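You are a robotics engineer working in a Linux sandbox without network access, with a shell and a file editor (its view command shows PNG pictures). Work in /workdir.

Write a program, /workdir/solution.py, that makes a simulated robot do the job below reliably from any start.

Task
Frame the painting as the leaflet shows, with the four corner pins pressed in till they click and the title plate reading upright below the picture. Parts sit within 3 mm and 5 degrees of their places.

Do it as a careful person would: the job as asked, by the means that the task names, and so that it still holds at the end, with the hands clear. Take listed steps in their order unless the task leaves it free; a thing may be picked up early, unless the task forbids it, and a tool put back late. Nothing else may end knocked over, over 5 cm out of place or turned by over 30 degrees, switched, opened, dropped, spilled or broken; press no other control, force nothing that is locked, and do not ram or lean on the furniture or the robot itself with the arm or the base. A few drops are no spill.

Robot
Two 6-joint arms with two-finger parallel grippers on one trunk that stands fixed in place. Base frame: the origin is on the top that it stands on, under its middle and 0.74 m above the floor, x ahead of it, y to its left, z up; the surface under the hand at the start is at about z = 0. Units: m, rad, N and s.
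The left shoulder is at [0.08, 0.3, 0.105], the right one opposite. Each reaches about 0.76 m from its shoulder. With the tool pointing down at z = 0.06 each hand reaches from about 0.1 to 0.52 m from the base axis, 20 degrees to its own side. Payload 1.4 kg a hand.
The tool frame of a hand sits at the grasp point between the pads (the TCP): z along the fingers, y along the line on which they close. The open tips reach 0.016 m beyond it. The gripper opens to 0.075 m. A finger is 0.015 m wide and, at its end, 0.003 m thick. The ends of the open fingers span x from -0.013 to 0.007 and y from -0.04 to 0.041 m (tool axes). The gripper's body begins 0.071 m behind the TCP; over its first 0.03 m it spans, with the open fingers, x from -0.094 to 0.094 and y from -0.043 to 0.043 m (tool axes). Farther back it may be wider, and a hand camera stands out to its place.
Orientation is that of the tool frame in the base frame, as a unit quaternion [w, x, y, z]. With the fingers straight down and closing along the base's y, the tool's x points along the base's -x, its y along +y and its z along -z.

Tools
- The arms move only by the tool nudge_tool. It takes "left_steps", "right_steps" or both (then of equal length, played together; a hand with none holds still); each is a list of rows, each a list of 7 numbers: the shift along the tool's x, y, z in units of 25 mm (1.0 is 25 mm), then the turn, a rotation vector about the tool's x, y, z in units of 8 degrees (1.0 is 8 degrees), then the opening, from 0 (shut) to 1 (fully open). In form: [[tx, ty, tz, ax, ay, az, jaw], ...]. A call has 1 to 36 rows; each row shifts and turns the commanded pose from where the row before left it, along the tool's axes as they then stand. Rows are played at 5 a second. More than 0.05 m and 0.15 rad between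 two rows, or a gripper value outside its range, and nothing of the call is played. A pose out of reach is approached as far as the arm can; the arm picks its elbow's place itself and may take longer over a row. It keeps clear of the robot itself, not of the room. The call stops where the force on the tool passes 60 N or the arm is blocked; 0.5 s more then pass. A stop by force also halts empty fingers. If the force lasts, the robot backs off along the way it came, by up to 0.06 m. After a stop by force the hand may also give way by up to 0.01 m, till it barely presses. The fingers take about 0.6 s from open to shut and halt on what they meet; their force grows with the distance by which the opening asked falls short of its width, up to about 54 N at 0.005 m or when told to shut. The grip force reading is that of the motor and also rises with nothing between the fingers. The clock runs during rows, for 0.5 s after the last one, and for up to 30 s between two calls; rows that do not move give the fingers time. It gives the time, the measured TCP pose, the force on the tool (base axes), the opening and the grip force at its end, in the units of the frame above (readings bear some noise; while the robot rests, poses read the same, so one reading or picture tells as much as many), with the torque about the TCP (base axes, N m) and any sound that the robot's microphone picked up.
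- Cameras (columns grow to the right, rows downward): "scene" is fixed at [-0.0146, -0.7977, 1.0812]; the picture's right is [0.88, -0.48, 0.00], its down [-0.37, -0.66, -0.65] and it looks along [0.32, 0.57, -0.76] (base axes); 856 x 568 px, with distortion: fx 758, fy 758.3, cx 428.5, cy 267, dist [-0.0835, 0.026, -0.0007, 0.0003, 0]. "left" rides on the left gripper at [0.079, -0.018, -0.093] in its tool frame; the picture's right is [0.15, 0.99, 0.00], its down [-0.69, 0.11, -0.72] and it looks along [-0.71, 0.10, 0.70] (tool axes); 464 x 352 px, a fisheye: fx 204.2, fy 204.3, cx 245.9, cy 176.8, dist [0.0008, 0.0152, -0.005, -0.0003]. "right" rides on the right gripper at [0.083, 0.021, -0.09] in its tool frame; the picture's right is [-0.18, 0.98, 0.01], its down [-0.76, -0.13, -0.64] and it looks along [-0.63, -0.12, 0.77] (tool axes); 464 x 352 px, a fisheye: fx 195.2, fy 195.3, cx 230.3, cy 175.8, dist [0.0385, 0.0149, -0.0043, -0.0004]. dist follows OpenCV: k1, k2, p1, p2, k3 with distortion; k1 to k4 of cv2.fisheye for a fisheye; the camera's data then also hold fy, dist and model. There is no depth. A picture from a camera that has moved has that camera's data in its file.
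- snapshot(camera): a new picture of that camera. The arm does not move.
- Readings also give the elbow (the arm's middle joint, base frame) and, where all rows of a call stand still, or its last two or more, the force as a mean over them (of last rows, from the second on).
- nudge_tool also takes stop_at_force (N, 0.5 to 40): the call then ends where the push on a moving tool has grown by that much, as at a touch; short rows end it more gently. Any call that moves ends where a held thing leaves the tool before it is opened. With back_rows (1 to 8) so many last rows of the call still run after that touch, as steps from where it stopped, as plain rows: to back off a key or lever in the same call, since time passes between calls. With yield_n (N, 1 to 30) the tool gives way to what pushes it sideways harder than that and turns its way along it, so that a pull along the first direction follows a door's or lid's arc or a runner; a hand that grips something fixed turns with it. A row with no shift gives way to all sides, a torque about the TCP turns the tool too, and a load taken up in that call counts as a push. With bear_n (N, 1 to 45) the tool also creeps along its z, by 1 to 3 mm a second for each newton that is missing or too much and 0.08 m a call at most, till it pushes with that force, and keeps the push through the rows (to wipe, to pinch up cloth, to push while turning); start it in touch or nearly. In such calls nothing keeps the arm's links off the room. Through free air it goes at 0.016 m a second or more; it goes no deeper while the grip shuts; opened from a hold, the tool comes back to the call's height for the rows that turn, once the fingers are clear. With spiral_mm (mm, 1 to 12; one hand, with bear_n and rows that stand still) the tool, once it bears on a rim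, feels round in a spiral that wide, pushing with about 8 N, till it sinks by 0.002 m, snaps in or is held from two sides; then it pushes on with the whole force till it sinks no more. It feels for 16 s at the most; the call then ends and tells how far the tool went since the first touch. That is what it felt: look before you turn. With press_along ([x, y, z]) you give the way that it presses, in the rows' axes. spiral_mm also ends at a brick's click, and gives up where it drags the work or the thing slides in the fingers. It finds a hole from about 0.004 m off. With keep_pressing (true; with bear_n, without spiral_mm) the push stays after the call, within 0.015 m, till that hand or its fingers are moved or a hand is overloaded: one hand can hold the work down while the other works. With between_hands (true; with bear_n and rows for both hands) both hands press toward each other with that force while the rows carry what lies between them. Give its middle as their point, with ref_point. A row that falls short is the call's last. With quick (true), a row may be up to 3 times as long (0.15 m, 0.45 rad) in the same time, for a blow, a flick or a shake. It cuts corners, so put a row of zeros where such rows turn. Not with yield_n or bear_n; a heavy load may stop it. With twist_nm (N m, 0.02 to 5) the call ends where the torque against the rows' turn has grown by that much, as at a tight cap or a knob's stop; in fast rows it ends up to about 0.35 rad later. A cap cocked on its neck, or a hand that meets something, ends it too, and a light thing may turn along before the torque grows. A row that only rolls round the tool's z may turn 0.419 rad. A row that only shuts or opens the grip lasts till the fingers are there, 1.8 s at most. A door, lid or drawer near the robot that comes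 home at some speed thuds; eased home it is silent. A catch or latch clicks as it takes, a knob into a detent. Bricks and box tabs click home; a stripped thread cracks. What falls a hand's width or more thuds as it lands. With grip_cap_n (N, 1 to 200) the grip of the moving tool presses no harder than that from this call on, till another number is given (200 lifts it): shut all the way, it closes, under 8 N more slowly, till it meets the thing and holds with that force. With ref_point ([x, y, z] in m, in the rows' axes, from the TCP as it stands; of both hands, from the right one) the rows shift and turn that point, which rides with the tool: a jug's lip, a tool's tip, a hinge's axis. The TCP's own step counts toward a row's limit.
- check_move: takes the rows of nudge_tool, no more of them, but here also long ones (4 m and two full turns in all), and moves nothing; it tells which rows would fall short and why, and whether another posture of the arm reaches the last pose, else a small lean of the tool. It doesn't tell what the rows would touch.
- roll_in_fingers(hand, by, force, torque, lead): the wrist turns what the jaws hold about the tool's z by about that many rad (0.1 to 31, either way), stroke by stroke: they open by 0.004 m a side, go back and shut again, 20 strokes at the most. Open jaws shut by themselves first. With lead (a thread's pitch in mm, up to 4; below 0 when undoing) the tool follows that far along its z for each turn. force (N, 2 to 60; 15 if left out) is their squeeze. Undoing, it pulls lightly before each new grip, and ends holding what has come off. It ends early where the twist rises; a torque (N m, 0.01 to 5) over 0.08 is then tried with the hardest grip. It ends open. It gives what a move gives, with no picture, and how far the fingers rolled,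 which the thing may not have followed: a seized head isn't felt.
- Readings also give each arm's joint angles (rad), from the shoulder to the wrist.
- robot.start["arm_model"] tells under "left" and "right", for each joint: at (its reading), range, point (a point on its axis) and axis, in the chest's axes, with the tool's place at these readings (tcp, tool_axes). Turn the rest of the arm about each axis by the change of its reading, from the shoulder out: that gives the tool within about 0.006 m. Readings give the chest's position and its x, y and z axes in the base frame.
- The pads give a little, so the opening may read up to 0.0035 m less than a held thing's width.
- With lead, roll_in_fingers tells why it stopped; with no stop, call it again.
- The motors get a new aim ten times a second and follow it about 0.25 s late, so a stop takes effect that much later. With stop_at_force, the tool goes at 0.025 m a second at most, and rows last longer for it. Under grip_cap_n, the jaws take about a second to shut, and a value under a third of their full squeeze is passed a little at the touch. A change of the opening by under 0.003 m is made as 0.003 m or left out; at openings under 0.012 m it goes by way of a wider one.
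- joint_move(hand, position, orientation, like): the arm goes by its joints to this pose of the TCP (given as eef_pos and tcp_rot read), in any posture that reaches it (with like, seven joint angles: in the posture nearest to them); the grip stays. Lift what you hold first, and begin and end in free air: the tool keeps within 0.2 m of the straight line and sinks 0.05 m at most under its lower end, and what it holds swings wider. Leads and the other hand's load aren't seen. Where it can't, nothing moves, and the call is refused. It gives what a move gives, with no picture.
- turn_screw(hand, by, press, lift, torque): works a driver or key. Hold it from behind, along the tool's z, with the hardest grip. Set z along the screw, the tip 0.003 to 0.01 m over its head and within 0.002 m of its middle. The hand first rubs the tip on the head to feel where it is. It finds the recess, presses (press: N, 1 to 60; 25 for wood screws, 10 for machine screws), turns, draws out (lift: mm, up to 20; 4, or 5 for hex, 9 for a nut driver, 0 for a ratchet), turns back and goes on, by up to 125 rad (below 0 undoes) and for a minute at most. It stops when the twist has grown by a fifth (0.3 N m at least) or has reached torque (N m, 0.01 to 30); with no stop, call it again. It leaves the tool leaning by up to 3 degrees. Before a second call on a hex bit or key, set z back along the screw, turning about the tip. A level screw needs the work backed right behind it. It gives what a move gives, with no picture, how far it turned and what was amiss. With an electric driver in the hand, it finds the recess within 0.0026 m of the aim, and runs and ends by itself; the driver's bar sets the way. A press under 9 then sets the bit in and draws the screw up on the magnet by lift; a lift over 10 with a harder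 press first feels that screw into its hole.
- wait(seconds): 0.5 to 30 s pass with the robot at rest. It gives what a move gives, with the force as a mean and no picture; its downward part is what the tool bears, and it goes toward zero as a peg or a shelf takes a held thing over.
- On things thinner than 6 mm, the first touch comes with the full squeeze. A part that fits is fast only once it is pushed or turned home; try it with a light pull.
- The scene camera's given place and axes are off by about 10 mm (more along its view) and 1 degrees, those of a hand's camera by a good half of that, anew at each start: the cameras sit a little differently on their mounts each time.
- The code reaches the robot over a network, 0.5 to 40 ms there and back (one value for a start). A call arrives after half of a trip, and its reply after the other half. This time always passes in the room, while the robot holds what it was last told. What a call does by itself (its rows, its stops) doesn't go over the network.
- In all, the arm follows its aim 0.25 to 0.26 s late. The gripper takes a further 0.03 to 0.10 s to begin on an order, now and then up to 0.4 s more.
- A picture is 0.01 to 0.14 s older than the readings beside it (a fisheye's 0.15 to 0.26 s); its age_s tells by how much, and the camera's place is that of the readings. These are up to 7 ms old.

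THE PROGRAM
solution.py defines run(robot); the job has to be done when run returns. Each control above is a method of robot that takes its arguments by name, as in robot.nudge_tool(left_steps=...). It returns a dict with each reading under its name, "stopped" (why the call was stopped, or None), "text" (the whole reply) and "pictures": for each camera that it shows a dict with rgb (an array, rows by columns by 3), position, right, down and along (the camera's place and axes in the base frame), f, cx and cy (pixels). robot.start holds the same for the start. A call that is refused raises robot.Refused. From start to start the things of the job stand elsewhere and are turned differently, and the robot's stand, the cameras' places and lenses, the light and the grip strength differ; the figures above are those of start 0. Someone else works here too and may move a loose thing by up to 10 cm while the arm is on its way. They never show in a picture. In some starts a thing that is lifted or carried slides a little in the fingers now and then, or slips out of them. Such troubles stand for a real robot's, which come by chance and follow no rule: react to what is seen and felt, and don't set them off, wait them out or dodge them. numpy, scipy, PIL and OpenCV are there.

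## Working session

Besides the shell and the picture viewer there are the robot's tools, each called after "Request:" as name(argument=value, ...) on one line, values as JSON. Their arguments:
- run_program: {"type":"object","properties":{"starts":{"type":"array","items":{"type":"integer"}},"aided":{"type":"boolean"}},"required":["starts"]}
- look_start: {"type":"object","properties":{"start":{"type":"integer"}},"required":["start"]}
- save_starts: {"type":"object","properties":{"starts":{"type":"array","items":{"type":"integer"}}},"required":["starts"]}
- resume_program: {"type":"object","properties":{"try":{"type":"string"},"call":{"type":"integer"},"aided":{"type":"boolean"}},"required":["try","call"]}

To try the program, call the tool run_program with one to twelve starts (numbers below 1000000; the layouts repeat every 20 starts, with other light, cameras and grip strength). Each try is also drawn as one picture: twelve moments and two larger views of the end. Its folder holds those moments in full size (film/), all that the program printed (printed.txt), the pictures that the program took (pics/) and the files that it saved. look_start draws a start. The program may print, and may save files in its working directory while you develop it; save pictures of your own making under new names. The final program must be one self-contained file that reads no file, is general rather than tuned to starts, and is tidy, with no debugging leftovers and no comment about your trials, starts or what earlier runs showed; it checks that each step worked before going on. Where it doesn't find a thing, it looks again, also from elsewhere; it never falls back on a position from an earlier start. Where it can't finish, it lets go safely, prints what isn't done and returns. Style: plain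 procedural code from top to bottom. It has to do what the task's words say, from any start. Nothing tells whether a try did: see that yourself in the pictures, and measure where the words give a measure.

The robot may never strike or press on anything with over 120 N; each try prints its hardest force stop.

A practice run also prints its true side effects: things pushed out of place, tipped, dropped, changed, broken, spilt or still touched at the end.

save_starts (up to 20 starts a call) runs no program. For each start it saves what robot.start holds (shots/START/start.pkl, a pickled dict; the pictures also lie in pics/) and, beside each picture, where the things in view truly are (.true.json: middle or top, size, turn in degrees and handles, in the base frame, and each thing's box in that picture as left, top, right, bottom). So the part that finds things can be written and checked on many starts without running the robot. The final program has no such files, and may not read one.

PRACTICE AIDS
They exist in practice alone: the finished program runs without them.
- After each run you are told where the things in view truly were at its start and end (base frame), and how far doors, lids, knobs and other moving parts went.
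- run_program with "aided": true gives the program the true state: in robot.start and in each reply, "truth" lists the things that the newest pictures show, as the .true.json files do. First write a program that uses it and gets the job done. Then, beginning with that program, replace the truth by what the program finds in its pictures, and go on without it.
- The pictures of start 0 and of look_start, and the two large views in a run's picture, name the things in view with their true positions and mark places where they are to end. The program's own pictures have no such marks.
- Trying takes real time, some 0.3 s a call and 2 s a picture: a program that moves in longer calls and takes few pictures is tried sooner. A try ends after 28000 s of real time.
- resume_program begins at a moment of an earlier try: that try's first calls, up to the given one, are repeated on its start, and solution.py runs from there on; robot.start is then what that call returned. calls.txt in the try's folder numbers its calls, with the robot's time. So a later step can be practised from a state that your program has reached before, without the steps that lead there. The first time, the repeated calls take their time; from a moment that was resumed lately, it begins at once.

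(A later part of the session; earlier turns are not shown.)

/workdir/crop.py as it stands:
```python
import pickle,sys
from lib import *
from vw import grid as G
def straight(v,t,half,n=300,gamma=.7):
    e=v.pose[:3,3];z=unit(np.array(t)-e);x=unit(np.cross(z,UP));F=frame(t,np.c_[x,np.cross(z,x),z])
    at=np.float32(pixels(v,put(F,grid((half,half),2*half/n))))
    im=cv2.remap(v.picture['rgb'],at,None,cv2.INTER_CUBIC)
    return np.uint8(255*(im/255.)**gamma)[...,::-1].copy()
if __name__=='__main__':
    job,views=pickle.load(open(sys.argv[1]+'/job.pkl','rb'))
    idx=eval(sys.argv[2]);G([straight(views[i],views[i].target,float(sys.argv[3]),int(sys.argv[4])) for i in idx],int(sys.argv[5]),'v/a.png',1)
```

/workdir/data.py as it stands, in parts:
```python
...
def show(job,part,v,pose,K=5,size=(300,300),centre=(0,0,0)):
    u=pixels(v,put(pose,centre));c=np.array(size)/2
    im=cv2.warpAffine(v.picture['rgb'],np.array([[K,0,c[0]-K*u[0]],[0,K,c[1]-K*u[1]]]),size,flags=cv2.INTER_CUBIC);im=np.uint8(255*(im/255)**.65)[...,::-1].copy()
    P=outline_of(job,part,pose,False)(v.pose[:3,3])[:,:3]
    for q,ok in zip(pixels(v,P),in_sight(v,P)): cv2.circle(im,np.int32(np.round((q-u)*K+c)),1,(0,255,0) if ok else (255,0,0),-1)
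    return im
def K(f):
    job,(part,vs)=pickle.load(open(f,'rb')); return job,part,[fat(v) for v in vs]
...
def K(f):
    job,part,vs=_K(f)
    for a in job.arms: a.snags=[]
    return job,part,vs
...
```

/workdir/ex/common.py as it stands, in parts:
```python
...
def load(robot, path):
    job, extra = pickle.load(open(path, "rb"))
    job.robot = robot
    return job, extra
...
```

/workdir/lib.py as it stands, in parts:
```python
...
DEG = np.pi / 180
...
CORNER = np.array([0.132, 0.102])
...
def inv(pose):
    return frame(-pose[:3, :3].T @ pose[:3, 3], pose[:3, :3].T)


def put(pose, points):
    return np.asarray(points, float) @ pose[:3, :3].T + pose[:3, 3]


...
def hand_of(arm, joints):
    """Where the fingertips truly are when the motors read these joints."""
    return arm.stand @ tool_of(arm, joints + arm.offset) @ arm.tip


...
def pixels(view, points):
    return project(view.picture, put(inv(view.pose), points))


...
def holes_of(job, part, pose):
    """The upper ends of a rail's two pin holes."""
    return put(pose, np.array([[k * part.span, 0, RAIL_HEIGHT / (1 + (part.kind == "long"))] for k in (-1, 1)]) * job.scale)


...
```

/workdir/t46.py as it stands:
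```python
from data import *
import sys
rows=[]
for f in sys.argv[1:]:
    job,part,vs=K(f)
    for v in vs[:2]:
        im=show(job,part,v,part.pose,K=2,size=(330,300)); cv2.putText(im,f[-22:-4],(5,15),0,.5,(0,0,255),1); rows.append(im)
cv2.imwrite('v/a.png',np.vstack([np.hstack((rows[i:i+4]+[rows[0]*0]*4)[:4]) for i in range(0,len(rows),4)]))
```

View /workdir/v/a.png

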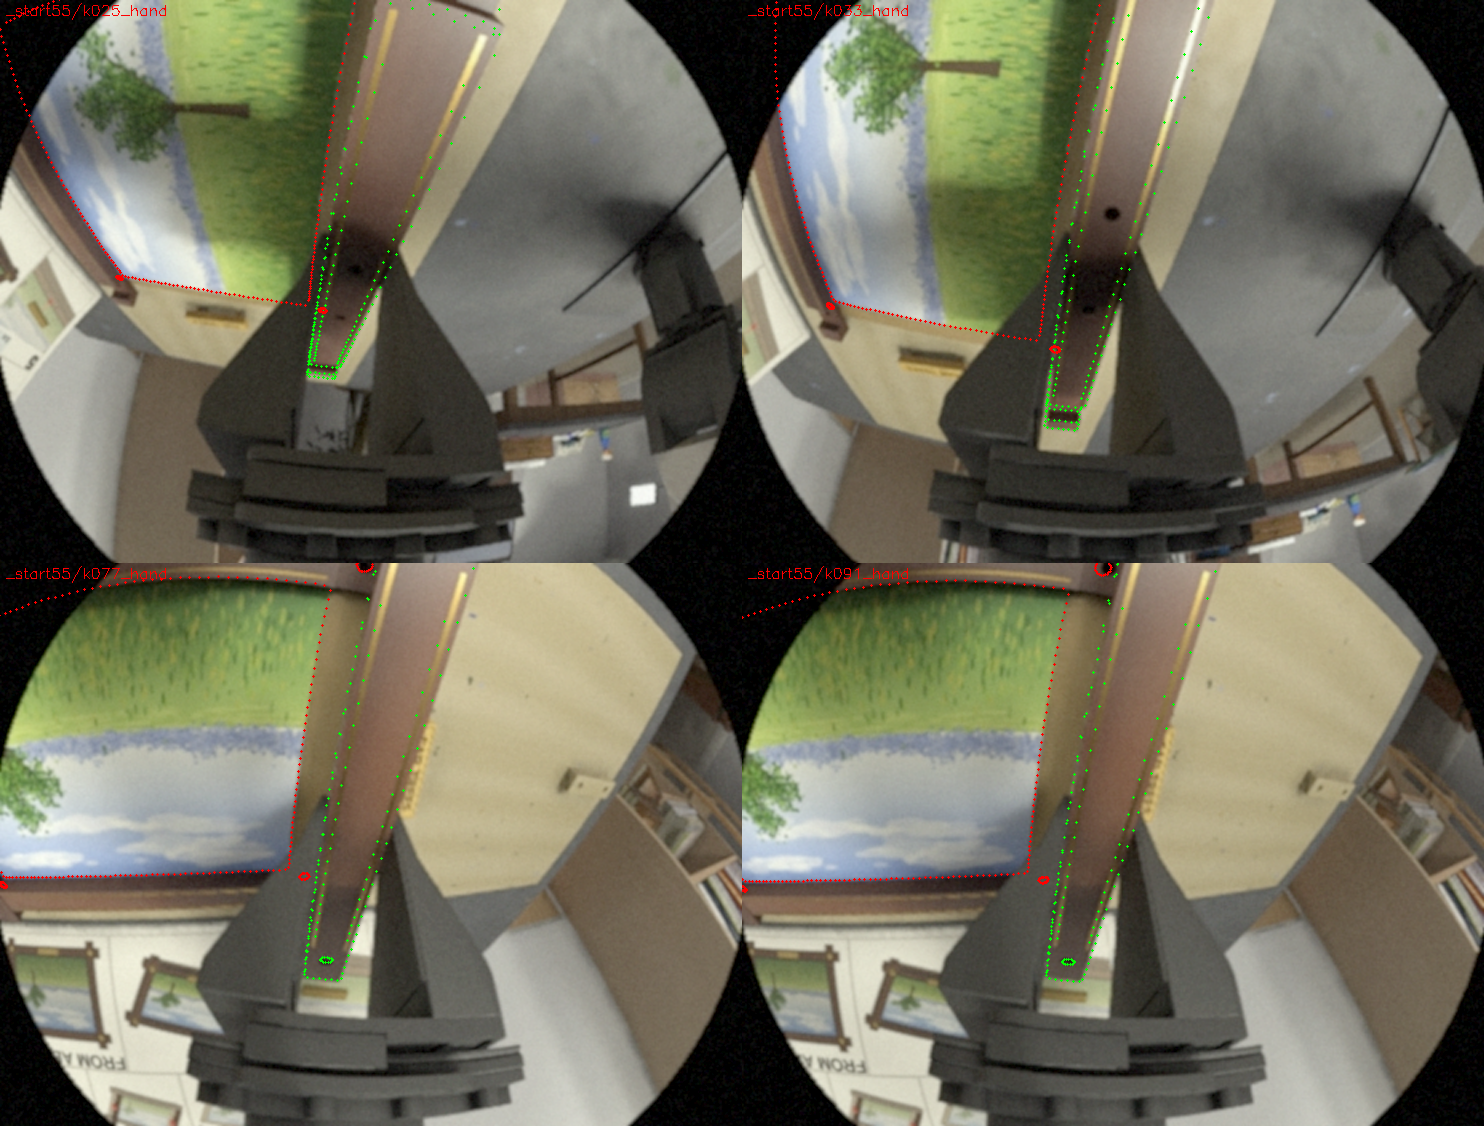

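```bash
cd /workdir && cat > t71.py <<'E'
from data import *
import sys
run,kf,a,b=sys.argv[1:5]
job,part,vs=K(f'runs/{run}/{kf}_hand.pkl')
f=open(f'runs/{run}/log.pkl','rb')
while True:
    try: n,name,aim,j,F,F2,M,st=pickle.load(f)
    except EOFError: break
    if int(a)<=n<=int(b) and ('lay_long_rail' in st or 'lap' in st or 'lay_short_rail' in st or len(sys.argv)>5):
        arm=[x for x in job.arms if x.name==name][0]
        p=inv(job.painting)@hand_of(arm,j)@part.grip
        h=holes_of(job,part,p)*1000; h[:,:2]-=np.sign(h[:,:2])*CORNER*job.scale*1000
        print(n,st[-2:],h.round(1).tolist(),'roll',round(math.asin(p[2,1])/DEG,1),F.round(0))
E
python3 t71.py 061_start55 k025 185 208;echo; python3 t71.py 061_start55 k033 225 260; echo;  python3 t71.py 061_start55 k061 490 525; echo; python3 t71.py 061_start55 k077 580 611; echo; python3 t71.py 061_start55 k091 665 697
```

```text
189 ['take', 'set_jaw'] [[-161.6, 40.2, -0.4], [-159.7, 98.3, -0.3]] roll -0.1 [-1. -2.  0.]
190 ['take', 'rise'] [[-161.9, 40.3, 39.0], [-160.2, 98.4, 39.6]] roll 0.0 [-7. -5. -3.]
193 ['lower', 'glide'] [[0.1, -5.1, 29.1], [0.2, -6.3, 29.5]] roll -0.1 [-0.  0.  1.]
194 ['lower', 'glide'] [[-0.4, -3.7, 18.7], [-0.4, -5.1, 19.1]] roll -0.2 [-1. -1.  1.]
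195 ['steer', 'shift'] [[0.2, -4.6, 13.3], [0.2, -5.3, 13.8]] roll -0.0 [-0. -0.  5.]
196 ['steer', 'shift'] [[0.2, -4.2, 13.1], [0.2, -5.4, 13.6]] roll -0.1 [ 0. -1. 11.]
197 ['let_go', 'set_jaw'] [[-0.2, -4.4, 10.0], [-0.2, -5.0, 11.7]] roll -0.0 [-0. -0.  3.]
198 ['slide', 'shift'] [[-0.7, -4.2, 10.0], [-0.7, -5.3, 11.7]] roll -0.0 [-2.  0.  0.]
199 ['slide', 'shift'] [[-0.7, -4.2, 10.4], [-0.7, -5.4, 12.2]] roll -0.1 [-0. -0. -1.]
200 ['slide', 'shift'] [[-1.3, 3.8, 11.3], [-1.3, 1.8, 13.0]] roll -0.2 [-4. -0. -1.]
201 ['slide', 'shift'] [[-1.7, 5.7, 11.8], [-1.6, 3.8, 13.4]] roll -0.3 [-4.  0. -1.]
202 ['lay_long_rail', 'rise'] [[-1.1, 3.6, 51.0], [-1.1, 2.1, 52.4]] roll -0.1 [ 1.  0. -2.]

236 ['take', 'set_jaw'] [[5.1, -8.0, 45.7], [4.5, 8.1, 54.6]] roll -0.4 [3. 1. 1.]
240 ['take', 'set_jaw'] [[3.5, -4.1, 10.0], [3.2, 9.1, 14.5]] roll -0.2 [-2. -0. -0.]
241 ['take', 'rise'] [[4.1, -3.3, 47.9], [3.7, 9.7, 52.5]] roll -0.3 [ 0.  0. -4.]
244 ['lower', 'glide'] [[1.7, -5.7, 33.6], [1.7, -3.4, 33.7]] roll 0.5 [-0.  0.  1.]
245 ['lower', 'glide'] [[0.5, -6.7, 19.8], [0.5, -5.0, 17.5]] roll 0.1 [-1.  0.  1.]
246 ['steer', 'shift'] [[3.1, -7.2, 13.9], [3.1, -6.8, 13.2]] roll 0.0 [-1.  0.  2.]
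247 ['steer', 'shift'] [[2.6, -6.8, 12.2], [2.6, -5.8, 11.9]] roll -0.0 [-1. -0.  2.]
248 ['steer', 'shift'] [[2.1, -6.2, 11.6], [2.1, -5.5, 11.7]] roll 0.0 [-1. -1.  3.]
249 ['let_go', 'set_jaw'] [[0.7, -6.4, 11.8], [0.7, -5.2, 10.7]] roll 0.0 [-2. -1.  1.]
250 ['slide', 'shift'] [[0.7, -6.4, 11.8], [0.7, -5.2, 10.7]] roll 0.0 [-2. -1.  1.]
251 ['slide', 'shift'] [[0.7, -6.4, 11.8], [0.7, -5.2, 10.7]] roll 0.0 [-2. -1. -0.]
252 ['slide', 'shift'] [[0.7, -6.4, 12.3], [0.7, -5.2, 11.1]] roll 0.0 [-2. -1. -1.]
253 ['slide', 'shift'] [[0.1, 4.5, 13.7], [0.0, 3.7, 11.7]] roll 0.3 [-4. -0. -1.]
254 ['lay_long_rail', 'rise'] [[-0.1, 1.3, 52.9], [-0.1, 1.2, 51.3]] roll 0.3 [ 0. -0. -2.]

496 ['take', 'set_jaw'] [[255.1, -148.8, 40.0], [362.2, 17.3, 41.8]] roll -0.5 [-1.  3.  0.]
503 ['take', 'set_jaw'] [[257.1, -148.2, 5.0], [364.5, 17.7, 4.9]] roll -1.1 [ 0. -3.  9.]
504 ['take', 'rise'] [[258.2, -150.0, 43.4], [366.4, 15.4, 43.3]] roll -1.3 [-0.  2. -3.]
507 ['lower', 'glide'] [[-1.6, -12.0, 52.9], [-1.6, -12.0, 50.8]] roll 16.2 [-0. -0.  1.]
508 ['lower', 'glide'] [[-2.9, -11.8, 42.4], [-2.2, -11.8, 40.2]] roll 16.2 [-0. -1.  1.]
509 ['steer', 'shift'] [[-3.4, -12.3, 35.8], [-2.9, -12.4, 33.4]] roll 16.2 [-0. -1.  1.]
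510 ['steer', 'shift'] [[-2.5, -11.6, 35.5], [-1.2, -11.6, 33.2]] roll 16.2 [-0. -0.  1.]
511 ['steer', 'shift'] [[-2.4, -12.0, 34.0], [-1.1, -12.0, 31.4]] roll 16.2 [-1. -0.  1.]
512 ['slide', 'shift'] [[4.6, -12.9, 32.0], [7.4, -13.0, 28.0]] roll 16.0 [ 5.  1. -1.]
513 ['slide', 'shift'] [[5.5, -12.7, 31.5], [8.3, -12.8, 27.6]] roll 16.0 [ 5.  2. -0.]
514 ['slide', 'shift'] [[6.0, -12.7, 31.7], [8.8, -12.8, 27.5]] roll 16.3 [ 4.  2. -1.]
515 ['lap', 'glide'] [[7.9, -10.6, 29.2], [5.2, -10.6, 29.1]] roll 0.4 [-5. -2. -1.]
516 ['slide', 'shift'] [[-1.7, -10.8, 29.1], [-5.0, -10.8, 29.4]] roll 0.4 [-4. -2. -1.]
517 ['let_go', 'set_jaw'] [[-1.3, -10.9, 29.5], [-3.8, -10.9, 29.5]] roll 0.3 [-4. -2. -1.]
518 ['lay_short_rail', 'rise'] [[-1.2, -11.2, 67.9], [-4.1, -11.2, 67.3]] roll 0.3 [ 1.  0. -2.]

585 ['take', 'set_jaw'] [[-30.7, -156.5, 39.0], [-96.9, -100.6, 38.6]] roll -0.4 [2. 1. 1.]
589 ['take', 'set_jaw'] [[-35.8, -157.3, 5.2], [-103.0, -98.1, 5.2]] roll 0.1 [ 1. -0.  1.]
590 ['take', 'rise'] [[-35.3, -156.5, 43.9], [-102.4, -97.7, 43.5]] roll 0.1 [ 0.  0. -3.]
593 ['lower', 'glide'] [[-0.6, -14.7, 54.4], [-0.6, -14.7, 54.8]] roll -15.5 [-0. -0.  1.]
594 ['lower', 'glide'] [[-0.9, -12.9, 40.8], [-1.6, -12.9, 40.7]] roll -16.1 [-0.  0.  1.]
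595 ['steer', 'shift'] [[-0.8, -12.8, 35.7], [-1.6, -12.8, 35.6]] roll -16.2 [-0.  0.  1.]
596 ['steer', 'shift'] [[-1.4, -12.5, 34.8], [-2.0, -12.5, 34.5]] roll -16.2 [-0.  0.  1.]
597 ['slide', 'shift'] [[9.0, -11.9, 32.7], [7.1, -11.8, 33.3]] roll -16.4 [ 1.  0. -1.]
598 ['slide', 'shift'] [[9.9, -12.1, 32.3], [7.7, -12.1, 33.3]] roll -16.6 [4. 1. 1.]
599 ['slide', 'shift'] [[11.2, -11.0, 33.1], [8.4, -11.0, 33.8]] roll -16.9 [ 3.  1. -1.]
600 ['lap', 'glide'] [[6.9, -12.3, 29.9], [8.5, -12.3, 28.7]] roll -0.9 [-6. -2. -1.]
601 ['slide', 'shift'] [[-0.4, -13.5, 29.4], [3.5, -13.5, 28.5]] roll 0.1 [-6. -3. -2.]
602 ['slide', 'shift'] [[-3.5, -13.8, 30.0], [0.9, -13.8, 28.8]] roll 0.1 [-3. -2. -1.]
603 ['slide', 'shift'] [[-4.6, -14.4, 29.2], [-0.2, -14.4, 28.2]] roll 0.3 [-3. -2. -0.]
604 ['let_go', 'set_jaw'] [[-4.8, -14.2, 29.8], [-1.1, -14.2, 28.4]] roll 0.1 [ 0. -0.  1.]
605 ['lay_short_rail', 'rise'] [[-4.7, -14.9, 66.1], [-0.7, -14.9, 65.8]] roll 0.2 [ 1.  0. -2.]

666 ['take', 'set_jaw'] [[-132.7, -99.1, 40.9], [64.4, -114.4, 41.9]] roll -0.1 [-0. -0. -0.]
671 ['take', 'set_jaw'] [[-141.3, -100.5, 5.4], [55.8, -114.4, 5.4]] roll 0.0 [2. 2. 3.]
672 ['take', 'rise'] [[-141.8, -99.5, 44.3], [55.3, -113.2, 43.5]] roll -0.0 [ 1.  1. -3.]
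675 ['lower', 'glide'] [[-0.9, -13.0, 54.9], [-0.0, -13.0, 55.5]] roll -15.7 [-1.  0.  1.]
676 ['lower', 'glide'] [[-1.6, -11.5, 41.1], [-1.5, -11.5, 40.6]] roll -16.0 [ 2.  0. -0.]
677 ['steer', 'shift'] [[-2.0, -11.3, 38.1], [-1.8, -11.3, 36.8]] roll -16.2 [0. 1. 1.]
678 ['steer', 'shift'] [[-2.7, -11.6, 36.7], [-2.7, -11.6, 35.8]] roll -16.2 [-0. -0.  1.]
679 ['steer', 'shift'] [[-1.7, -11.8, 35.0], [-2.1, -11.8, 34.1]] roll -16.2 [-0.  0.  1.]
680 ['slide', 'shift'] [[6.5, -11.8, 32.4], [5.2, -11.8, 32.5]] roll -16.7 [ 3.  2. -0.]
681 ['slide', 'shift'] [[7.5, -11.8, 32.1], [5.8, -11.8, 32.6]] roll -17.0 [5. 2. 0.]
682 ['slide', 'shift'] [[8.8, -11.1, 32.2], [6.8, -11.1, 32.4]] roll -17.4 [5. 3. 0.]
683 ['slide', 'shift'] [[8.7, -10.6, 32.4], [6.9, -10.6, 32.2]] roll -17.5 [5. 3. 1.]
684 ['slide', 'shift'] [[9.3, -10.8, 32.4], [7.3, -10.8, 32.6]] roll -17.6 [ 3.  2. -0.]
685 ['lap', 'glide'] [[8.8, -10.7, 30.4], [9.2, -10.7, 27.9]] roll -0.0 [-4. -1. -1.]
686 ['slide', 'shift'] [[0.1, -12.3, 31.0], [3.4, -12.3, 28.6]] roll 1.1 [-4. -2. -1.]
687 ['slide', 'shift'] [[-2.6, -13.0, 30.4], [0.6, -13.0, 28.3]] roll 1.2 [-6. -3. -2.]
688 ['slide', 'shift'] [[-3.9, -12.1, 30.6], [-0.5, -12.1, 28.1]] roll 1.1 [-4. -2. -1.]
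689 ['slide', 'shift'] [[-5.7, -12.3, 30.2], [-2.0, -12.3, 28.0]] roll 1.3 [-5. -3. -1.]
690 ['let_go', 'set_jaw'] [[-4.7, -11.9, 31.1], [-2.0, -11.8, 28.6]] roll 1.1 [-1. -1.  1.]
691 ['lay_short_rail', 'rise'] [[-4.9, -13.3, 67.4], [-2.1, -13.3, 66.1]] roll 1.2 [ 1.  0. -2.]
```

```bash
cd /workdir && cat > t72.py <<'E'
from data import *
import sys
rows=[]
for f in sys.argv[1:]:
    job,part,vs=K(f)
    for v in vs[:2]:
        Kk=1.5
        im=cv2.resize(v.picture['rgb'],None,fx=Kk,fy=Kk,interpolation=cv2.INTER_CUBIC);im=np.uint8(255*(im/255)**.7)[...,::-1].copy()
        for p in job.parts:
            if p.pose is not None:
                q=pixels(v,p.pose[:3,3])
                if np.isfinite(q).all() and abs(q).max()<2000: cv2.circle(im,np.int32(np.round((q+.5)*Kk-.5)),8,(0,255,0),1)
        cv2.putText(im,f[-22:-4],(5,15),0,.5,(0,0,255),1); rows.append(im)
cv2.imwrite('v/a.png',np.vstack([np.hstack((rows[i:i+2]+[rows[0]*0]*2)[:2]) for i in range(0,len(rows),2)]))
E
python3 t72.py runs/061_start55/k026_rail.pkl runs/061_start55/k092_rail.pkl
```

```text
(no output)
```

View /workdir/v/a.png

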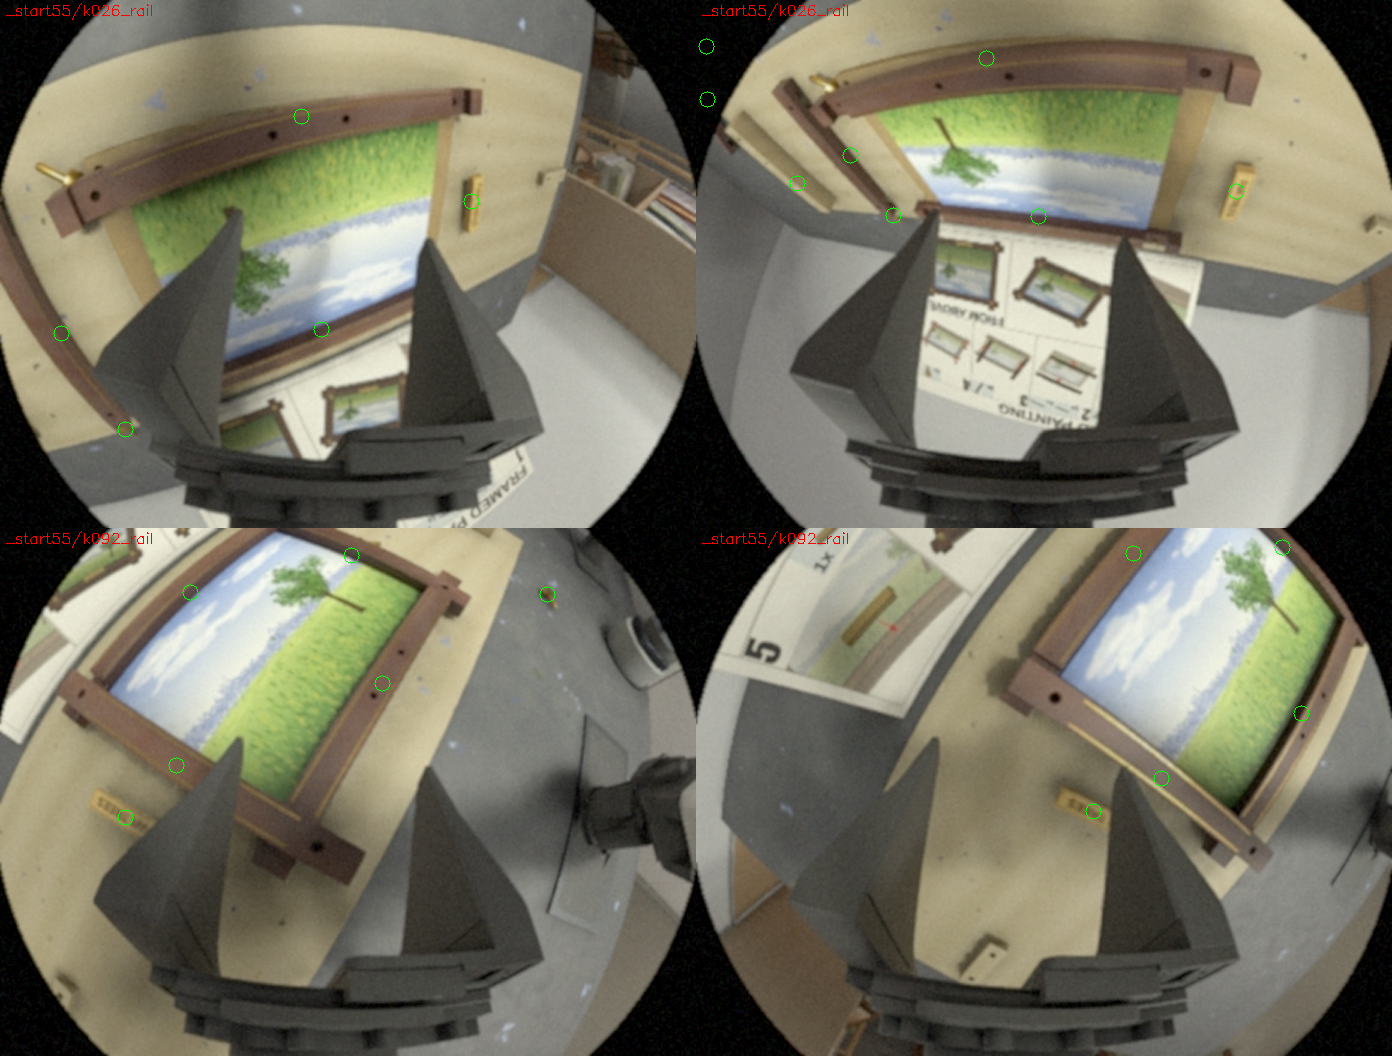

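```bash
cd /workdir && cat src/60_survey.py; python3 - <<'E'
from data import *
for n in list(range(1,24))+[27,28]:
    import glob
    f=glob.glob(f'runs/061_start55/k{n:03d}_*.pkl')[0]
    job,part,vs=K(f)
    if part.kind=='pin': print(f[-14:],round(part.score,2),[None if p.pose is None else (put(inv(job.painting),p.pose[:3,3])[:2]*1000).round().tolist() for p in job.parts if p.kind=='pin'],[p is part for p in job.parts if p.kind=='pin'].index(True))
E
```

```text
# ---------------------------------------------------------------- finding the parts

MAP_CELL = 0.003
NEAR = [(0.17, -0.14), (0.2, 0.08), (0.38, 0.1), (0.38, -0.12), (0.28, 0.0)]
FAR = [(0.1, 0.12), (0.3, 0.24), (0.52, 0.18), (0.62, -0.05), (0.6, -0.3), (0.45, -0.42), (0.15, -0.3)]
ENOUGH = dict(long=0.52, short=0.52, plate=0.55, pin=0.66)


def look_round(job, arms, patches):
    """Views from above of patches of ground, each on the arm's own side of the board."""
    views = []
    for arm in arms:
        park(job, other(job, arm))
        for x, y in patches:
            patch = put(job.board, grid((0.14, 0.14), 0.028).reshape(-1, 3) + (-arm.side * x, y, 0.0))
            covered = sum((view_quality(view, patch) for view in views), job.dice.uniform(size=len(patch)))
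            view = go_and_look(job, arm, np.vstack([patch.mean(0), patch[np.argsort(covered)[:50]]]), 0.25, height=0.09)
            views += [view] if view else []
    return views


def view_quality(view, points):
    """How closely and how squarely a view shows the ground at these points."""
    clear = sample(blur(cv2.erode(view.clear, np.ones((9, 9)), borderValue=0), 2), pixels(view, points))
    return clear * (view.pose[2, 3] - points[..., 2]) / norm(points - view.pose[:3, 3]) ** 2


def behind(view, obstacle, points):
    into, half = obstacle
    return hidden(put(into, view.pose[:3, 3]), put(into, points).reshape(-1, 3), np.array([[-half, half]])).reshape(points.shape[:-1])


def colour_map(job, views, places):
    """The colours that the views show at places given in the painting's frame."""
    points = put(job.board, places)
    total, weights = 0.0, 0.01
    for view in views:
        weight = (view_quality(view, points) * ~behind(view, leaflet(job), points))[..., None] ** 3
        total, weights = total + weight * sample(blur(view.log, 0.7), pixels(view, points)), weights + weight
    return np.float32(total / weights)


def rail_likeness(job, colours, places):
    """Rails are warmer in colour than the table and the canvas, and darker than the board and the mount."""
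    on_board, local = within(places, BOARD * job.scale + 0.002), put(inv(job.painting) @ job.board, places)
    on_painting, on_canvas = within(local, MOUNT * job.scale + 0.003), within(local, CANVAS * job.scale - 0.003)
    warm, light = warmth(colours), colours[..., 1]
    dark = (cv2.morphologyEx(light, cv2.MORPH_CLOSE, np.ones((31, 31))) - light) / 0.6 + warm / 0.3
    dark[on_painting] -= np.percentile(dark[on_painting & ~on_canvas], 40)
    return np.where(on_board & ~on_canvas, dark, (warm - np.median(warm[~on_board & (light > 2)])) / 0.2) * (light > 2)


def sightings(job, colours, places, part, count):
    """The level frames at which a colour map most looks like the part."""
    likeness = np.tanh(np.maximum(rail_likeness(job, colours, places) if part.is_rail else brass(colours) / 0.3, 0))
    half = part.points.max(0)[:2] * job.scale
    angles = np.arange(0, 180, dict(pin=180, plate=10).get(part.kind, 3)) * DEG
    responses = []
    for angle in angles:
        over = np.abs(put(turn(z=-angle), grid([half[0] + 0.02] * 2, MAP_CELL))[..., :2]) - half
        inner, ring, ends = over.max(-1) < 0, (over.max(-1) > 0.003) & (over.max(-1) < 0.013), 1 + 3 * (over[..., 0] > -0.015)
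        responses.append(cv2.filter2D(likeness, -1, inner * ends / (inner * ends).sum() - ring * ends / (ring * ends).sum()))
    best, angle = np.max(responses, axis=0), angles[np.argmax(responses, axis=0)]
    found = []
    while len(found) < count and best.max() > 0.1:
        peak = np.unravel_index(best.argmax(), best.shape)
        level = flat(*places[peak], angle[peak])
        best[within(put(inv(level), places), half * 1.2 + 0.004)] = 0
        if not is_taken(job, part, job.board @ level):
            found.append(job.board @ level)
    return found


def grounded(job, part, pose):
    """The pose moved up or down till the part touches the table, the board, the painting or the frame. A pin rests on its head."""
    rails = [block(rail.pose, *box * job.scale) for rail in job.parts if rail.is_rail and rail.done for box in rail.boxes]
    inside = [(put(into @ pose, part.points * job.scale), half) for into, half in floors(job) + fixtures(job)[:2] + rails
              if part.kind != "pin" or within(put(into @ pose, part.middle), half[:2])]
    return raised(pose, max((half[2] - points[within(points, half[:2] - 0.002), 2]).max(initial=-1) for points, half in inside))


def lying(job, part, level, roll):
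    """The part's pose when it lies along a level frame, rolled by an angle; a pin is tipped toward its head by it."""
    tipped = (turn(y=np.pi / 2 + roll) if part.kind == "pin" else turn(x=roll)) @ frame(-part.middle * job.scale)
    pitches = np.array(dict(pin=[], plate=[5, 15, 25]).get(part.kind, [0.5, 1, 1.5, 2.5, 3.5, 5]))
    poses = [grounded(job, part, level @ turn(y=pitch * DEG) @ tipped) for pitch in np.r_[0, pitches, -pitches]]
    return min(poses, key=lambda pose: put(pose, part.middle * job.scale)[2])


def on_the_frame(job, part, pose):
    """Whether a rail at this pose would lie on the long rails, where it can come to rest at any slant."""
    return (part.kind == "short" and any(rail.done for rail in job.parts)
            and within(put(inv(job.painting), pose[:3, 3]), CORNER + OVERHANG))


def best_views(job, views, part, pose):
    """The two views that show a part best."""
    points = put(pose, part.points * job.scale)
    worth = [(view_quality(view, points) * ~behind(view, fixtures(job)[-1], points)).mean() * in_sight(view, points).mean() for view in views]
    return [views[i] for i in np.argsort(worth)[:-3:-1] if worth[i] > 0.5 * max(worth)]


def identify(job, views, part, level):
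    """Try the ways in which the part could lie at a level frame. Returns the best pose and its score."""
    if part.kind == "pin":
        ways, leeway = [(yaw, 0, 1.0) for yaw in range(0, 360, 45)] + [(0, 90, 0.85)], (4, 4, 1, 0.1, 1.5, 20)
    elif part.kind == "plate":
        ways, leeway = [(0, roll, 1.0 - 0.1 * (roll % 90 > 0)) for roll in (0, 54, -54, 90, -90, 180)], (4, 4, 1, 2, 3, 6)
    elif on_the_frame(job, part, level):
        ways, leeway = [(0, roll, 1.0 - abs(roll) / 900) for roll in (0, 30, -30, 90, -90, 180)], (6, 4, 4, 10, 2, 2)
    else:
        ways, leeway = [(0, roll, 1.0 if roll == 0 else 0.8) for roll in (0, 90, -90, 180)], (6, 4, 2, 1, 1, 2)
    best = None, 0.0
    for yaw, roll, trust in ways:
        guess = lying(job, part, level @ turn(z=yaw * DEG), roll * DEG)
        fits = [with_title(job, part, *locate(job, part, [view], guess, level_frame(part, guess), leeway, 6), view)
                for view in best_views(job, views, part, guess)]
        score = trust * np.mean([score for _, score in fits] or [0])
        if score > best[1]:
            best = fits[0][0], score
    return best


def same_place(job, part, pose, known):
    """Whether a part at this pose would mostly be where a known part is."""
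    if known.done and part.kind == known.kind == "pin":
        return norm((put(pose, part.middle) - known.pose[:3, 3])[:2]) < 0.022
    mine, theirs = moved(pose, part_balls(job, part)), moved(known.pose, part_balls(job, known))
    return (cdist(mine[:, :2], theirs[:, :2]) < theirs[:, 3] + 0.004 * (part.is_rail or not known.is_rail)).any(1) @ mine[:, 3] > 0.4 * mine[:, 3].sum()


def is_taken(job, part, pose):
    """Whether another part is known to be at this place; small parts can lie on the frame."""
    others = [known for known in job.parts if known is not part and known.pose is not None]
    return any(same_place(job, part, pose, known) for known in others if part.is_rail or not (known.is_rail and known.done))


def find_parts(job, views, parts):
    """Give those of the parts whose place is not known the best fitting places in the views."""
    places = grid((0.64, 0.49), MAP_CELL) + (0.16, -0.07, 0)
    colours = colour_map(job, views, places) if views else None
    for kinds, count in ((("long", "short"), 6), (("plate",), 3), (("pin",), 10)):
        options = []
        for kind in kinds:
            for part in [part for part in parts if part.kind == kind and part.pose is None and views][:1]:
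                options += [identify(job, views, part, level) + (kind,) for level in sightings(job, colours, places, part, count)]
        for pose, score, kind in sorted(options, key=lambda option: -option[1]):
            for part in [part for part in parts if part.kind == kind and part.pose is None][:1]:
                if score > ENOUGH[kind] and not is_taken(job, part, pose):
                    part.pose, part.score = pose, score
k001_again.pkl 0.88 [[238.0, 158.0], [173.0, 133.0], [208.0, -153.0], [410.0, 55.0]] 0
k002_again.pkl 0.68 [[241.0, 159.0], [173.0, 133.0], [208.0, -153.0], [410.0, 55.0]] 1
k003_again.pkl 0.76 [[241.0, 159.0], [173.0, 131.0], [208.0, -153.0], [410.0, 55.0]] 2
k004_again.pkl 0.68 [[241.0, 159.0], [173.0, 131.0], [211.0, -154.0], [410.0, 55.0]] 3
k005_again.pkl 0.77 [[241.0, 159.0], [173.0, 131.0], [211.0, -154.0], [408.0, 53.0]] 1
k008_again.pkl 0.88 [[241.0, 159.0], [175.0, 130.0], [211.0, -154.0], [408.0, 53.0]] 0
k009_again.pkl 0.75 [[242.0, 159.0], [175.0, 130.0], [211.0, -154.0], [408.0, 53.0]] 1
k010_again.pkl 0.76 [[242.0, 159.0], [174.0, 134.0], [211.0, -154.0], [408.0, 53.0]] 2
k011_again.pkl 0.66 [[242.0, 156.0], [174.0, 132.0], [207.0, -157.0], [408.0, 49.0]] 1
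k012_again.pkl 0.78 [[242.0, 156.0], [173.0, 131.0], [207.0, -157.0], [408.0, 49.0]] 1
/k013_hand.pkl 0.78 [[242.0, 156.0], [175.0, 129.0], [207.0, -157.0], [408.0, 49.0]] 1
k019_again.pkl 0.78 [[241.0, 159.0], [289.0, -216.0], [210.0, -154.0], [408.0, 54.0]] 0
k020_again.pkl 0.85 [[239.0, 141.0], [289.0, -216.0], [210.0, -154.0], [408.0, 54.0]] 0
k021_again.pkl 0.26 [[239.0, 141.0], [289.0, -216.0], [210.0, -154.0], [408.0, 54.0]] 2
k022_again.pkl 0.58 [[236.0, 142.0], [288.0, -215.0], [147.0, -98.0], [406.0, 56.0]] 2
k027_again.pkl 0.85 [[238.0, 144.0], [291.0, -212.0], None, [408.0, 59.0]] 0
k028_again.pkl 0.75 [[239.0, 144.0], [291.0, -212.0], [387.0, 90.0], [408.0, 59.0]] 2
```

```bash
cd /workdir && sed -i 's/K=2,size/K=3,size/' t46.py && python3 t46.py runs/061_start55/k0{21,22,28,04,19,20,30,36}_again.pkl; cat src/58_parts.py
```

```text
# ---------------------------------------------------------------- the parts
# A rail's frame lies in the middle of its underside, a pin's under its head, the plate's under its block; z is up
# once the part is in place, and x runs along rails and plate.

def make_part(name, kind):
    part = SimpleNamespace(name=name, kind=kind, pose=None, grip=None, seat=None, done=False,
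                           tries=0, missed=[], creep=np.zeros(3), time=0.0, restless=False)
    if kind == "pin":
        boxes = [((-0.0085, -0.0085, 0), (0.0085, 0.0085, HEAD[-1][1])), ((-0.003, -0.003, SHAFT[-1][1]), (0.003, 0.003, 0))]
        part.solids = [turned(HEAD), turned(SHAFT)]
    elif kind == "plate":
        boxes = [(PLATE * [-1, -1, 0], PLATE), ((-PEG_PLACE - 0.002, -0.002, PEG[-1][1]), (PEG_PLACE + 0.002, 0.002, -0.005))]
        part.solids = [np.array(list(product(*zip(*boxes[0]))))] + [turned(PEG) + (x, 0, 0) for x in (-PEG_PLACE, PEG_PLACE)]
    else:
        part.span = CORNER[int(kind == "short")]
        end, lap = part.span + OVERHANG, RAIL_HEIGHT / 2 * (kind == "short")
        stretches = [(-end, -part.span - NOTCH_HALF), (NOTCH_HALF - part.span, part.span - NOTCH_HALF), (part.span + NOTCH_HALF, end)]
        boxes = [((a, -RAIL_HALF, 0), (b, RAIL_HALF, RAIL_HEIGHT)) for a, b in stretches]
        boxes.append(((-end, -RAIL_HALF, lap), (end, RAIL_HALF, lap + RAIL_HEIGHT / 2)))
    part.boxes, part.is_rail = np.array(boxes), kind not in ("pin", "plate")
    part.points = rail_edges(kind)[:, :3] if part.is_rail else np.vstack(part.solids)
    part.middle = (part.points.min(0) + part.points.max(0)) / 2 if kind != "pin" else UP * 0.004
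    return part


def turned(profile):
    """Points of a round body given by radii and heights."""
    return np.vstack([rim(UP * height, radius, count=24)[:, :3] for radius, height in profile])


@lru_cache
def rail_edges(kind):
    """A rail's edges as an outline, with the normals of the two faces that meet at each point."""
    span, side = CORNER[int(kind == "short")], np.array([0, RAIL_HALF, 0])
    half = [(span + OVERHANG, 0), (span + OVERHANG, 1), (span + NOTCH_HALF, 1), (span + NOTCH_HALF, 0.5),
            (span - NOTCH_HALF, 0.5), (span - NOTCH_HALF, 1)]
    corners = half + [(-x, z) for x, z in half[::-1]]
    if kind == "short":
        corners = [(x, 1 - z) for x, z in corners[::-1]]
    corners = np.array([(x, 0, z * RAIL_HEIGHT) for x, z in corners])
    normals = unit(np.cross(corners - np.roll(corners, -1, 0), side))
    pieces = []
    for a, b, normal, last in zip(corners, np.roll(corners, -1, 0), normals, np.roll(normals, 1, 0)):
        pieces += [(edge(a + k * side, b + k * side, UP, ANY_STEP, 0.008), normal, unit(k * side)) for k in (-1, 1)]
        pieces.append((edge(a - side, a + side, UP, ANY_STEP, 0.004), last, normal))
    for k in (-1, 1):
        inlay = edge((0.022 - span, k * INLAY, RAIL_HEIGHT), (span - 0.022, k * INLAY, RAIL_HEIGHT), unit(side), GOLD_LINE, 0.007)
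        pieces += [(inlay, UP, UP), (rim((k * span, 0, RAIL_HEIGHT / (1 + (kind != "short"))), HOLE_RADIUS), UP, UP)]
    return np.vstack([np.c_[rows, np.tile(np.r_[a, b], (len(rows), 1))] for rows, a, b in pieces])


def hidden(eye, points, boxes):
    """Which points have one of the boxes between them and the eye."""
    way = eye - points + 1e-9
    a, b = (boxes[:, None, 0] + 3e-4 - points) / way, (boxes[:, None, 1] - 3e-4 - points) / way
    return (np.maximum(a, b).min(-1).clip(max=1) > np.minimum(a, b).max(-1).clip(min=0)).any(0)


def rail_outline(part, eye, by_colour):
    rows = rail_edges(part.kind).copy()
    first, second = (((eye - rows[:, :3]) * rows[:, k:k + 3]).sum(1) > 0 for k in (10, 13))
    rows[first & ~second, 6:9] = -rows[first & ~second, 13:16]
    rows[second & ~first, 6:9] = -rows[second & ~first, 10:13]
    crease = first & second & (rows[:, 9] == ANY_STEP)
    rows[crease, 6:9] = rows[crease, 10:13] - rows[crease, 13:16]
    if by_colour:
        rows[first != second, 9] = WARMER
    return rows[(first | second) & ~hidden(eye, rows[:, :3], part.boxes), :10]


def silhouette(solids, eye, kind):
    """The outer edge of a group of convex bodies."""
    ahead = unit(-eye)
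    right = unit(np.cross(ahead, [0.31, 0.53, 0.79]))
    axes = np.c_[right, np.cross(ahead, right)]

    def flatten(points):
        return np.float32((points - eye) @ axes / ((points - eye) @ ahead)[:, None] * norm(eye) * 1000)

    hulls = [solid[cv2.convexHull(flatten(solid), returnPoints=False).ravel()] for solid in solids]
    rows = []
    for hull in hulls:
        steps = np.roll(hull, -1, 0) - hull
        starts = np.r_[0, np.cumsum(norm(steps @ axes))]
        marks = np.arange(0.0007, starts[-1], 0.0015)
        which = np.searchsorted(starts, marks) - 1
        points = hull[which] + steps[which] * ((marks - starts[which]) / np.diff(starts)[which])[:, None]
        outer = [all(cv2.pointPolygonTest(flatten(o), point.tolist(), True) < -0.7 for o in hulls if o is not hull)
                 for point in flatten(points)]
        rows.append(np.c_[points, unit(steps[which]), unit(np.cross(steps[which], ahead)), np.full(len(points), kind)][outer])
    return np.vstack(rows)


def outline_of(job, part, local, by_colour, pose=None):
    """A part's outline for any eye, in a frame where the part has the local pose, less what rails hide of it at a pose."""
    rails = [rail for rail in job.parts if rail.is_rail and rail is not part and rail.pose is not None and pose is not None]

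    def outline_for(eye):
        eye = put(inv(local), eye) / job.scale
        if part.is_rail:
            rows = rail_outline(part, eye, by_colour)
        else:
            rows = silhouette(part.solids, eye, LESS_GOLD if by_colour else ANY_STEP)
        for rail in rails:
            there = put(inv(rail.pose) @ pose, np.vstack([eye, rows[:, :3]]) * job.scale) / job.scale
            rows = rows[~hidden(there[0], there[1:], rail.boxes)]
        return np.c_[put(local, rows[:, :3] * job.scale), rows[:, 3:6] @ local[:3, :3].T, rows[:, 6:9] @ local[:3, :3].T, rows[:, 9]]
    return outline_for


def length_axis(part, pose):
    return pose[:3, 2 if part.kind == "pin" else 0]


def level_frame(part, pose):
    """A level frame at the part, with x along its length."""
    along = length_axis(part, pose)
    return flat(*put(pose, part.middle), math.atan2(along[1], along[0]))


def locate(job, part, views, guess, pivot, leeway, rounds=5):
    """Find a part near a guess. leeway gives the doubt along and about the pivot's axes, in mm and degrees.

    A rail's pivot has its x along the rail. Returns the pose and a score from 0 (nothing like it) to 1.
    """
    leeway = np.multiply(leeway, [0.001] * 3 + [DEG] * 3)
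    local = inv(pivot) @ guess
    rough, exact = (outline_of(job, part, local, by_colour, guess) for by_colour in (True, False))
    start, _ = search(job.dice, views, pivot, rough, leeway, rounds)
    along = shift_by_holes(job, part, views, start @ local) if part.is_rail else None
    if along is not None:
        start, leeway[0] = frame(along) @ start, 0.0003
        pivot = pivot @ frame(((inv(pivot) @ start)[0, 3], 0, 0))
        start, _ = search(job.dice, views, start, rough, leeway / 2, 2)
    leeway = leeway if part.is_rail else leeway / 4
    start, _ = fit(views, start, rough, leeway, (2,), pivot)
    start, _ = fit(views, start, exact, leeway, (1.5, 1.5), pivot)
    return start @ local, search(job.dice, views, start, rough, leeway * 1e-3, 1)[1]
```

View /workdir/v/a.png

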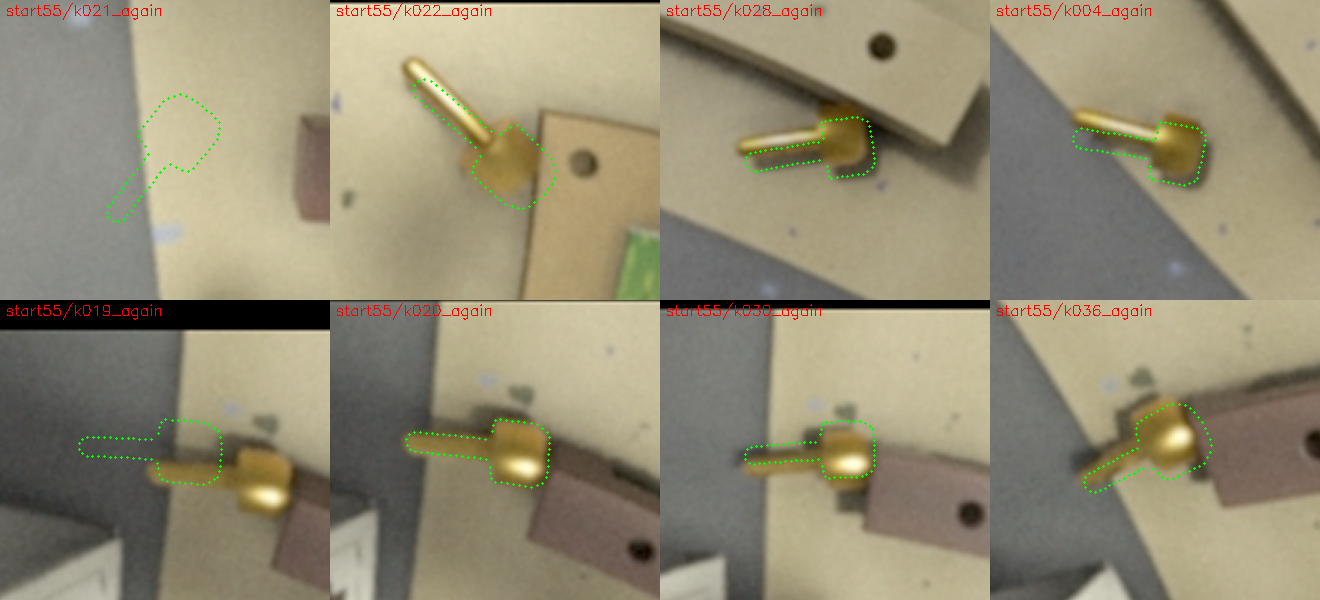

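```bash
cd /workdir && grep -h "not at its place corner" runs/0[4-6]*/out.txt | awk '{print $NF}' | sort | tr '\n' ' '; cat > t73.py <<'E'
from data import *
import glob
fs=[]
for f in sorted(glob.glob('runs/05[0-9]*/k*_again.pkl')+glob.glob('runs/06*/k*_again.pkl')):
    job,(part,vs)=pickle.load(open(f,'rb'))
    if part.kind=='pin' and .42<part.score<.66: fs.append((round(part.score,2),f))
print(len(fs)); rows=[]
for s,f in sorted(fs)[:48]:
    job,part,vs=K(f); v=vs[0]
    im=show(job,part,v,part.pose,K=1.7,size=(180,170)); cv2.putText(im,f'{s} {f[5:8]}_{f[14:16]} {f[-13:-10]}',(5,15),0,.45,(0,0,255),1); rows.append(im)
cv2.imwrite('v/a.png',np.vstack([np.hstack((rows[i:i+8]+[rows[0]*0]*8)[:8]) for i in range(0,len(rows),8)]))
E
python3 t73.py; df -h /workdir | tail -1
```

```text
0.01 0.03 0.03 0.09 0.1 0.1 0.11 0.11 0.11 0.14 0.14 0.17 0.17 0.17 0.2 0.2 0.2 0.21 0.22 0.22 0.24 0.25 0.26 0.26 0.26 0.27 0.28 0.28 0.28 0.3 0.31 0.31 0.33 0.33 0.33 0.34 0.34 0.35 0.36 0.37 0.37 0.37 0.38 0.38 0.39 0.39 0.4 0.4 0.4 0.4 0.4 0.4 0.4 0.4 0.41 0.41 0.41 0.41 0.41 0.41 0.41 0.42 0.42 0.42 0.42 0.42 0.42 0.42 0.42 0.42 0.42 0.43 0.43 0.43 0.43 0.43 0.43 0.43 0.43 0.43 0.43 0.43 0.43 0.43 0.43 0.44 0.44 0.44 0.44 0.44 0.44 0.44 0.44 0.44 0.44 0.44 0.45 0.45 0.45 0.45 0.45 0.45 0.45 0.45 0.45 0.45 0.45 0.46 0.46 0.46 0.46 0.46 0.46 0.46 0.47 0.47 0.47 0.47 0.47 0.47 0.47 0.47 0.48 0.48 0.48 0.48 0.48 0.48 0.48 0.48 0.48 0.49 0.49 0.49 0.49 0.49 0.5 0.5 0.5 0.5 0.5 0.5 0.5 0.5 0.51 0.51 0.51 0.51 0.52 0.53 0.53 0.53 0.53 0.54 0.54 0.55 0.55 0.55 0.55 0.55 0.55 0.56 0.56 0.56 0.57 0.57 0.57 0.57 0.58 0.58 0.58 0.58 0.59 0.59 0.59 0.59 0.6 0.61 0.61 0.61 0.62 0.62 0.62 0.64 0.64 0.65 0.65 0.65 0.66 0.66 0.84 0.88 103
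/dev/vda        252G   12G   71G  14% /
```

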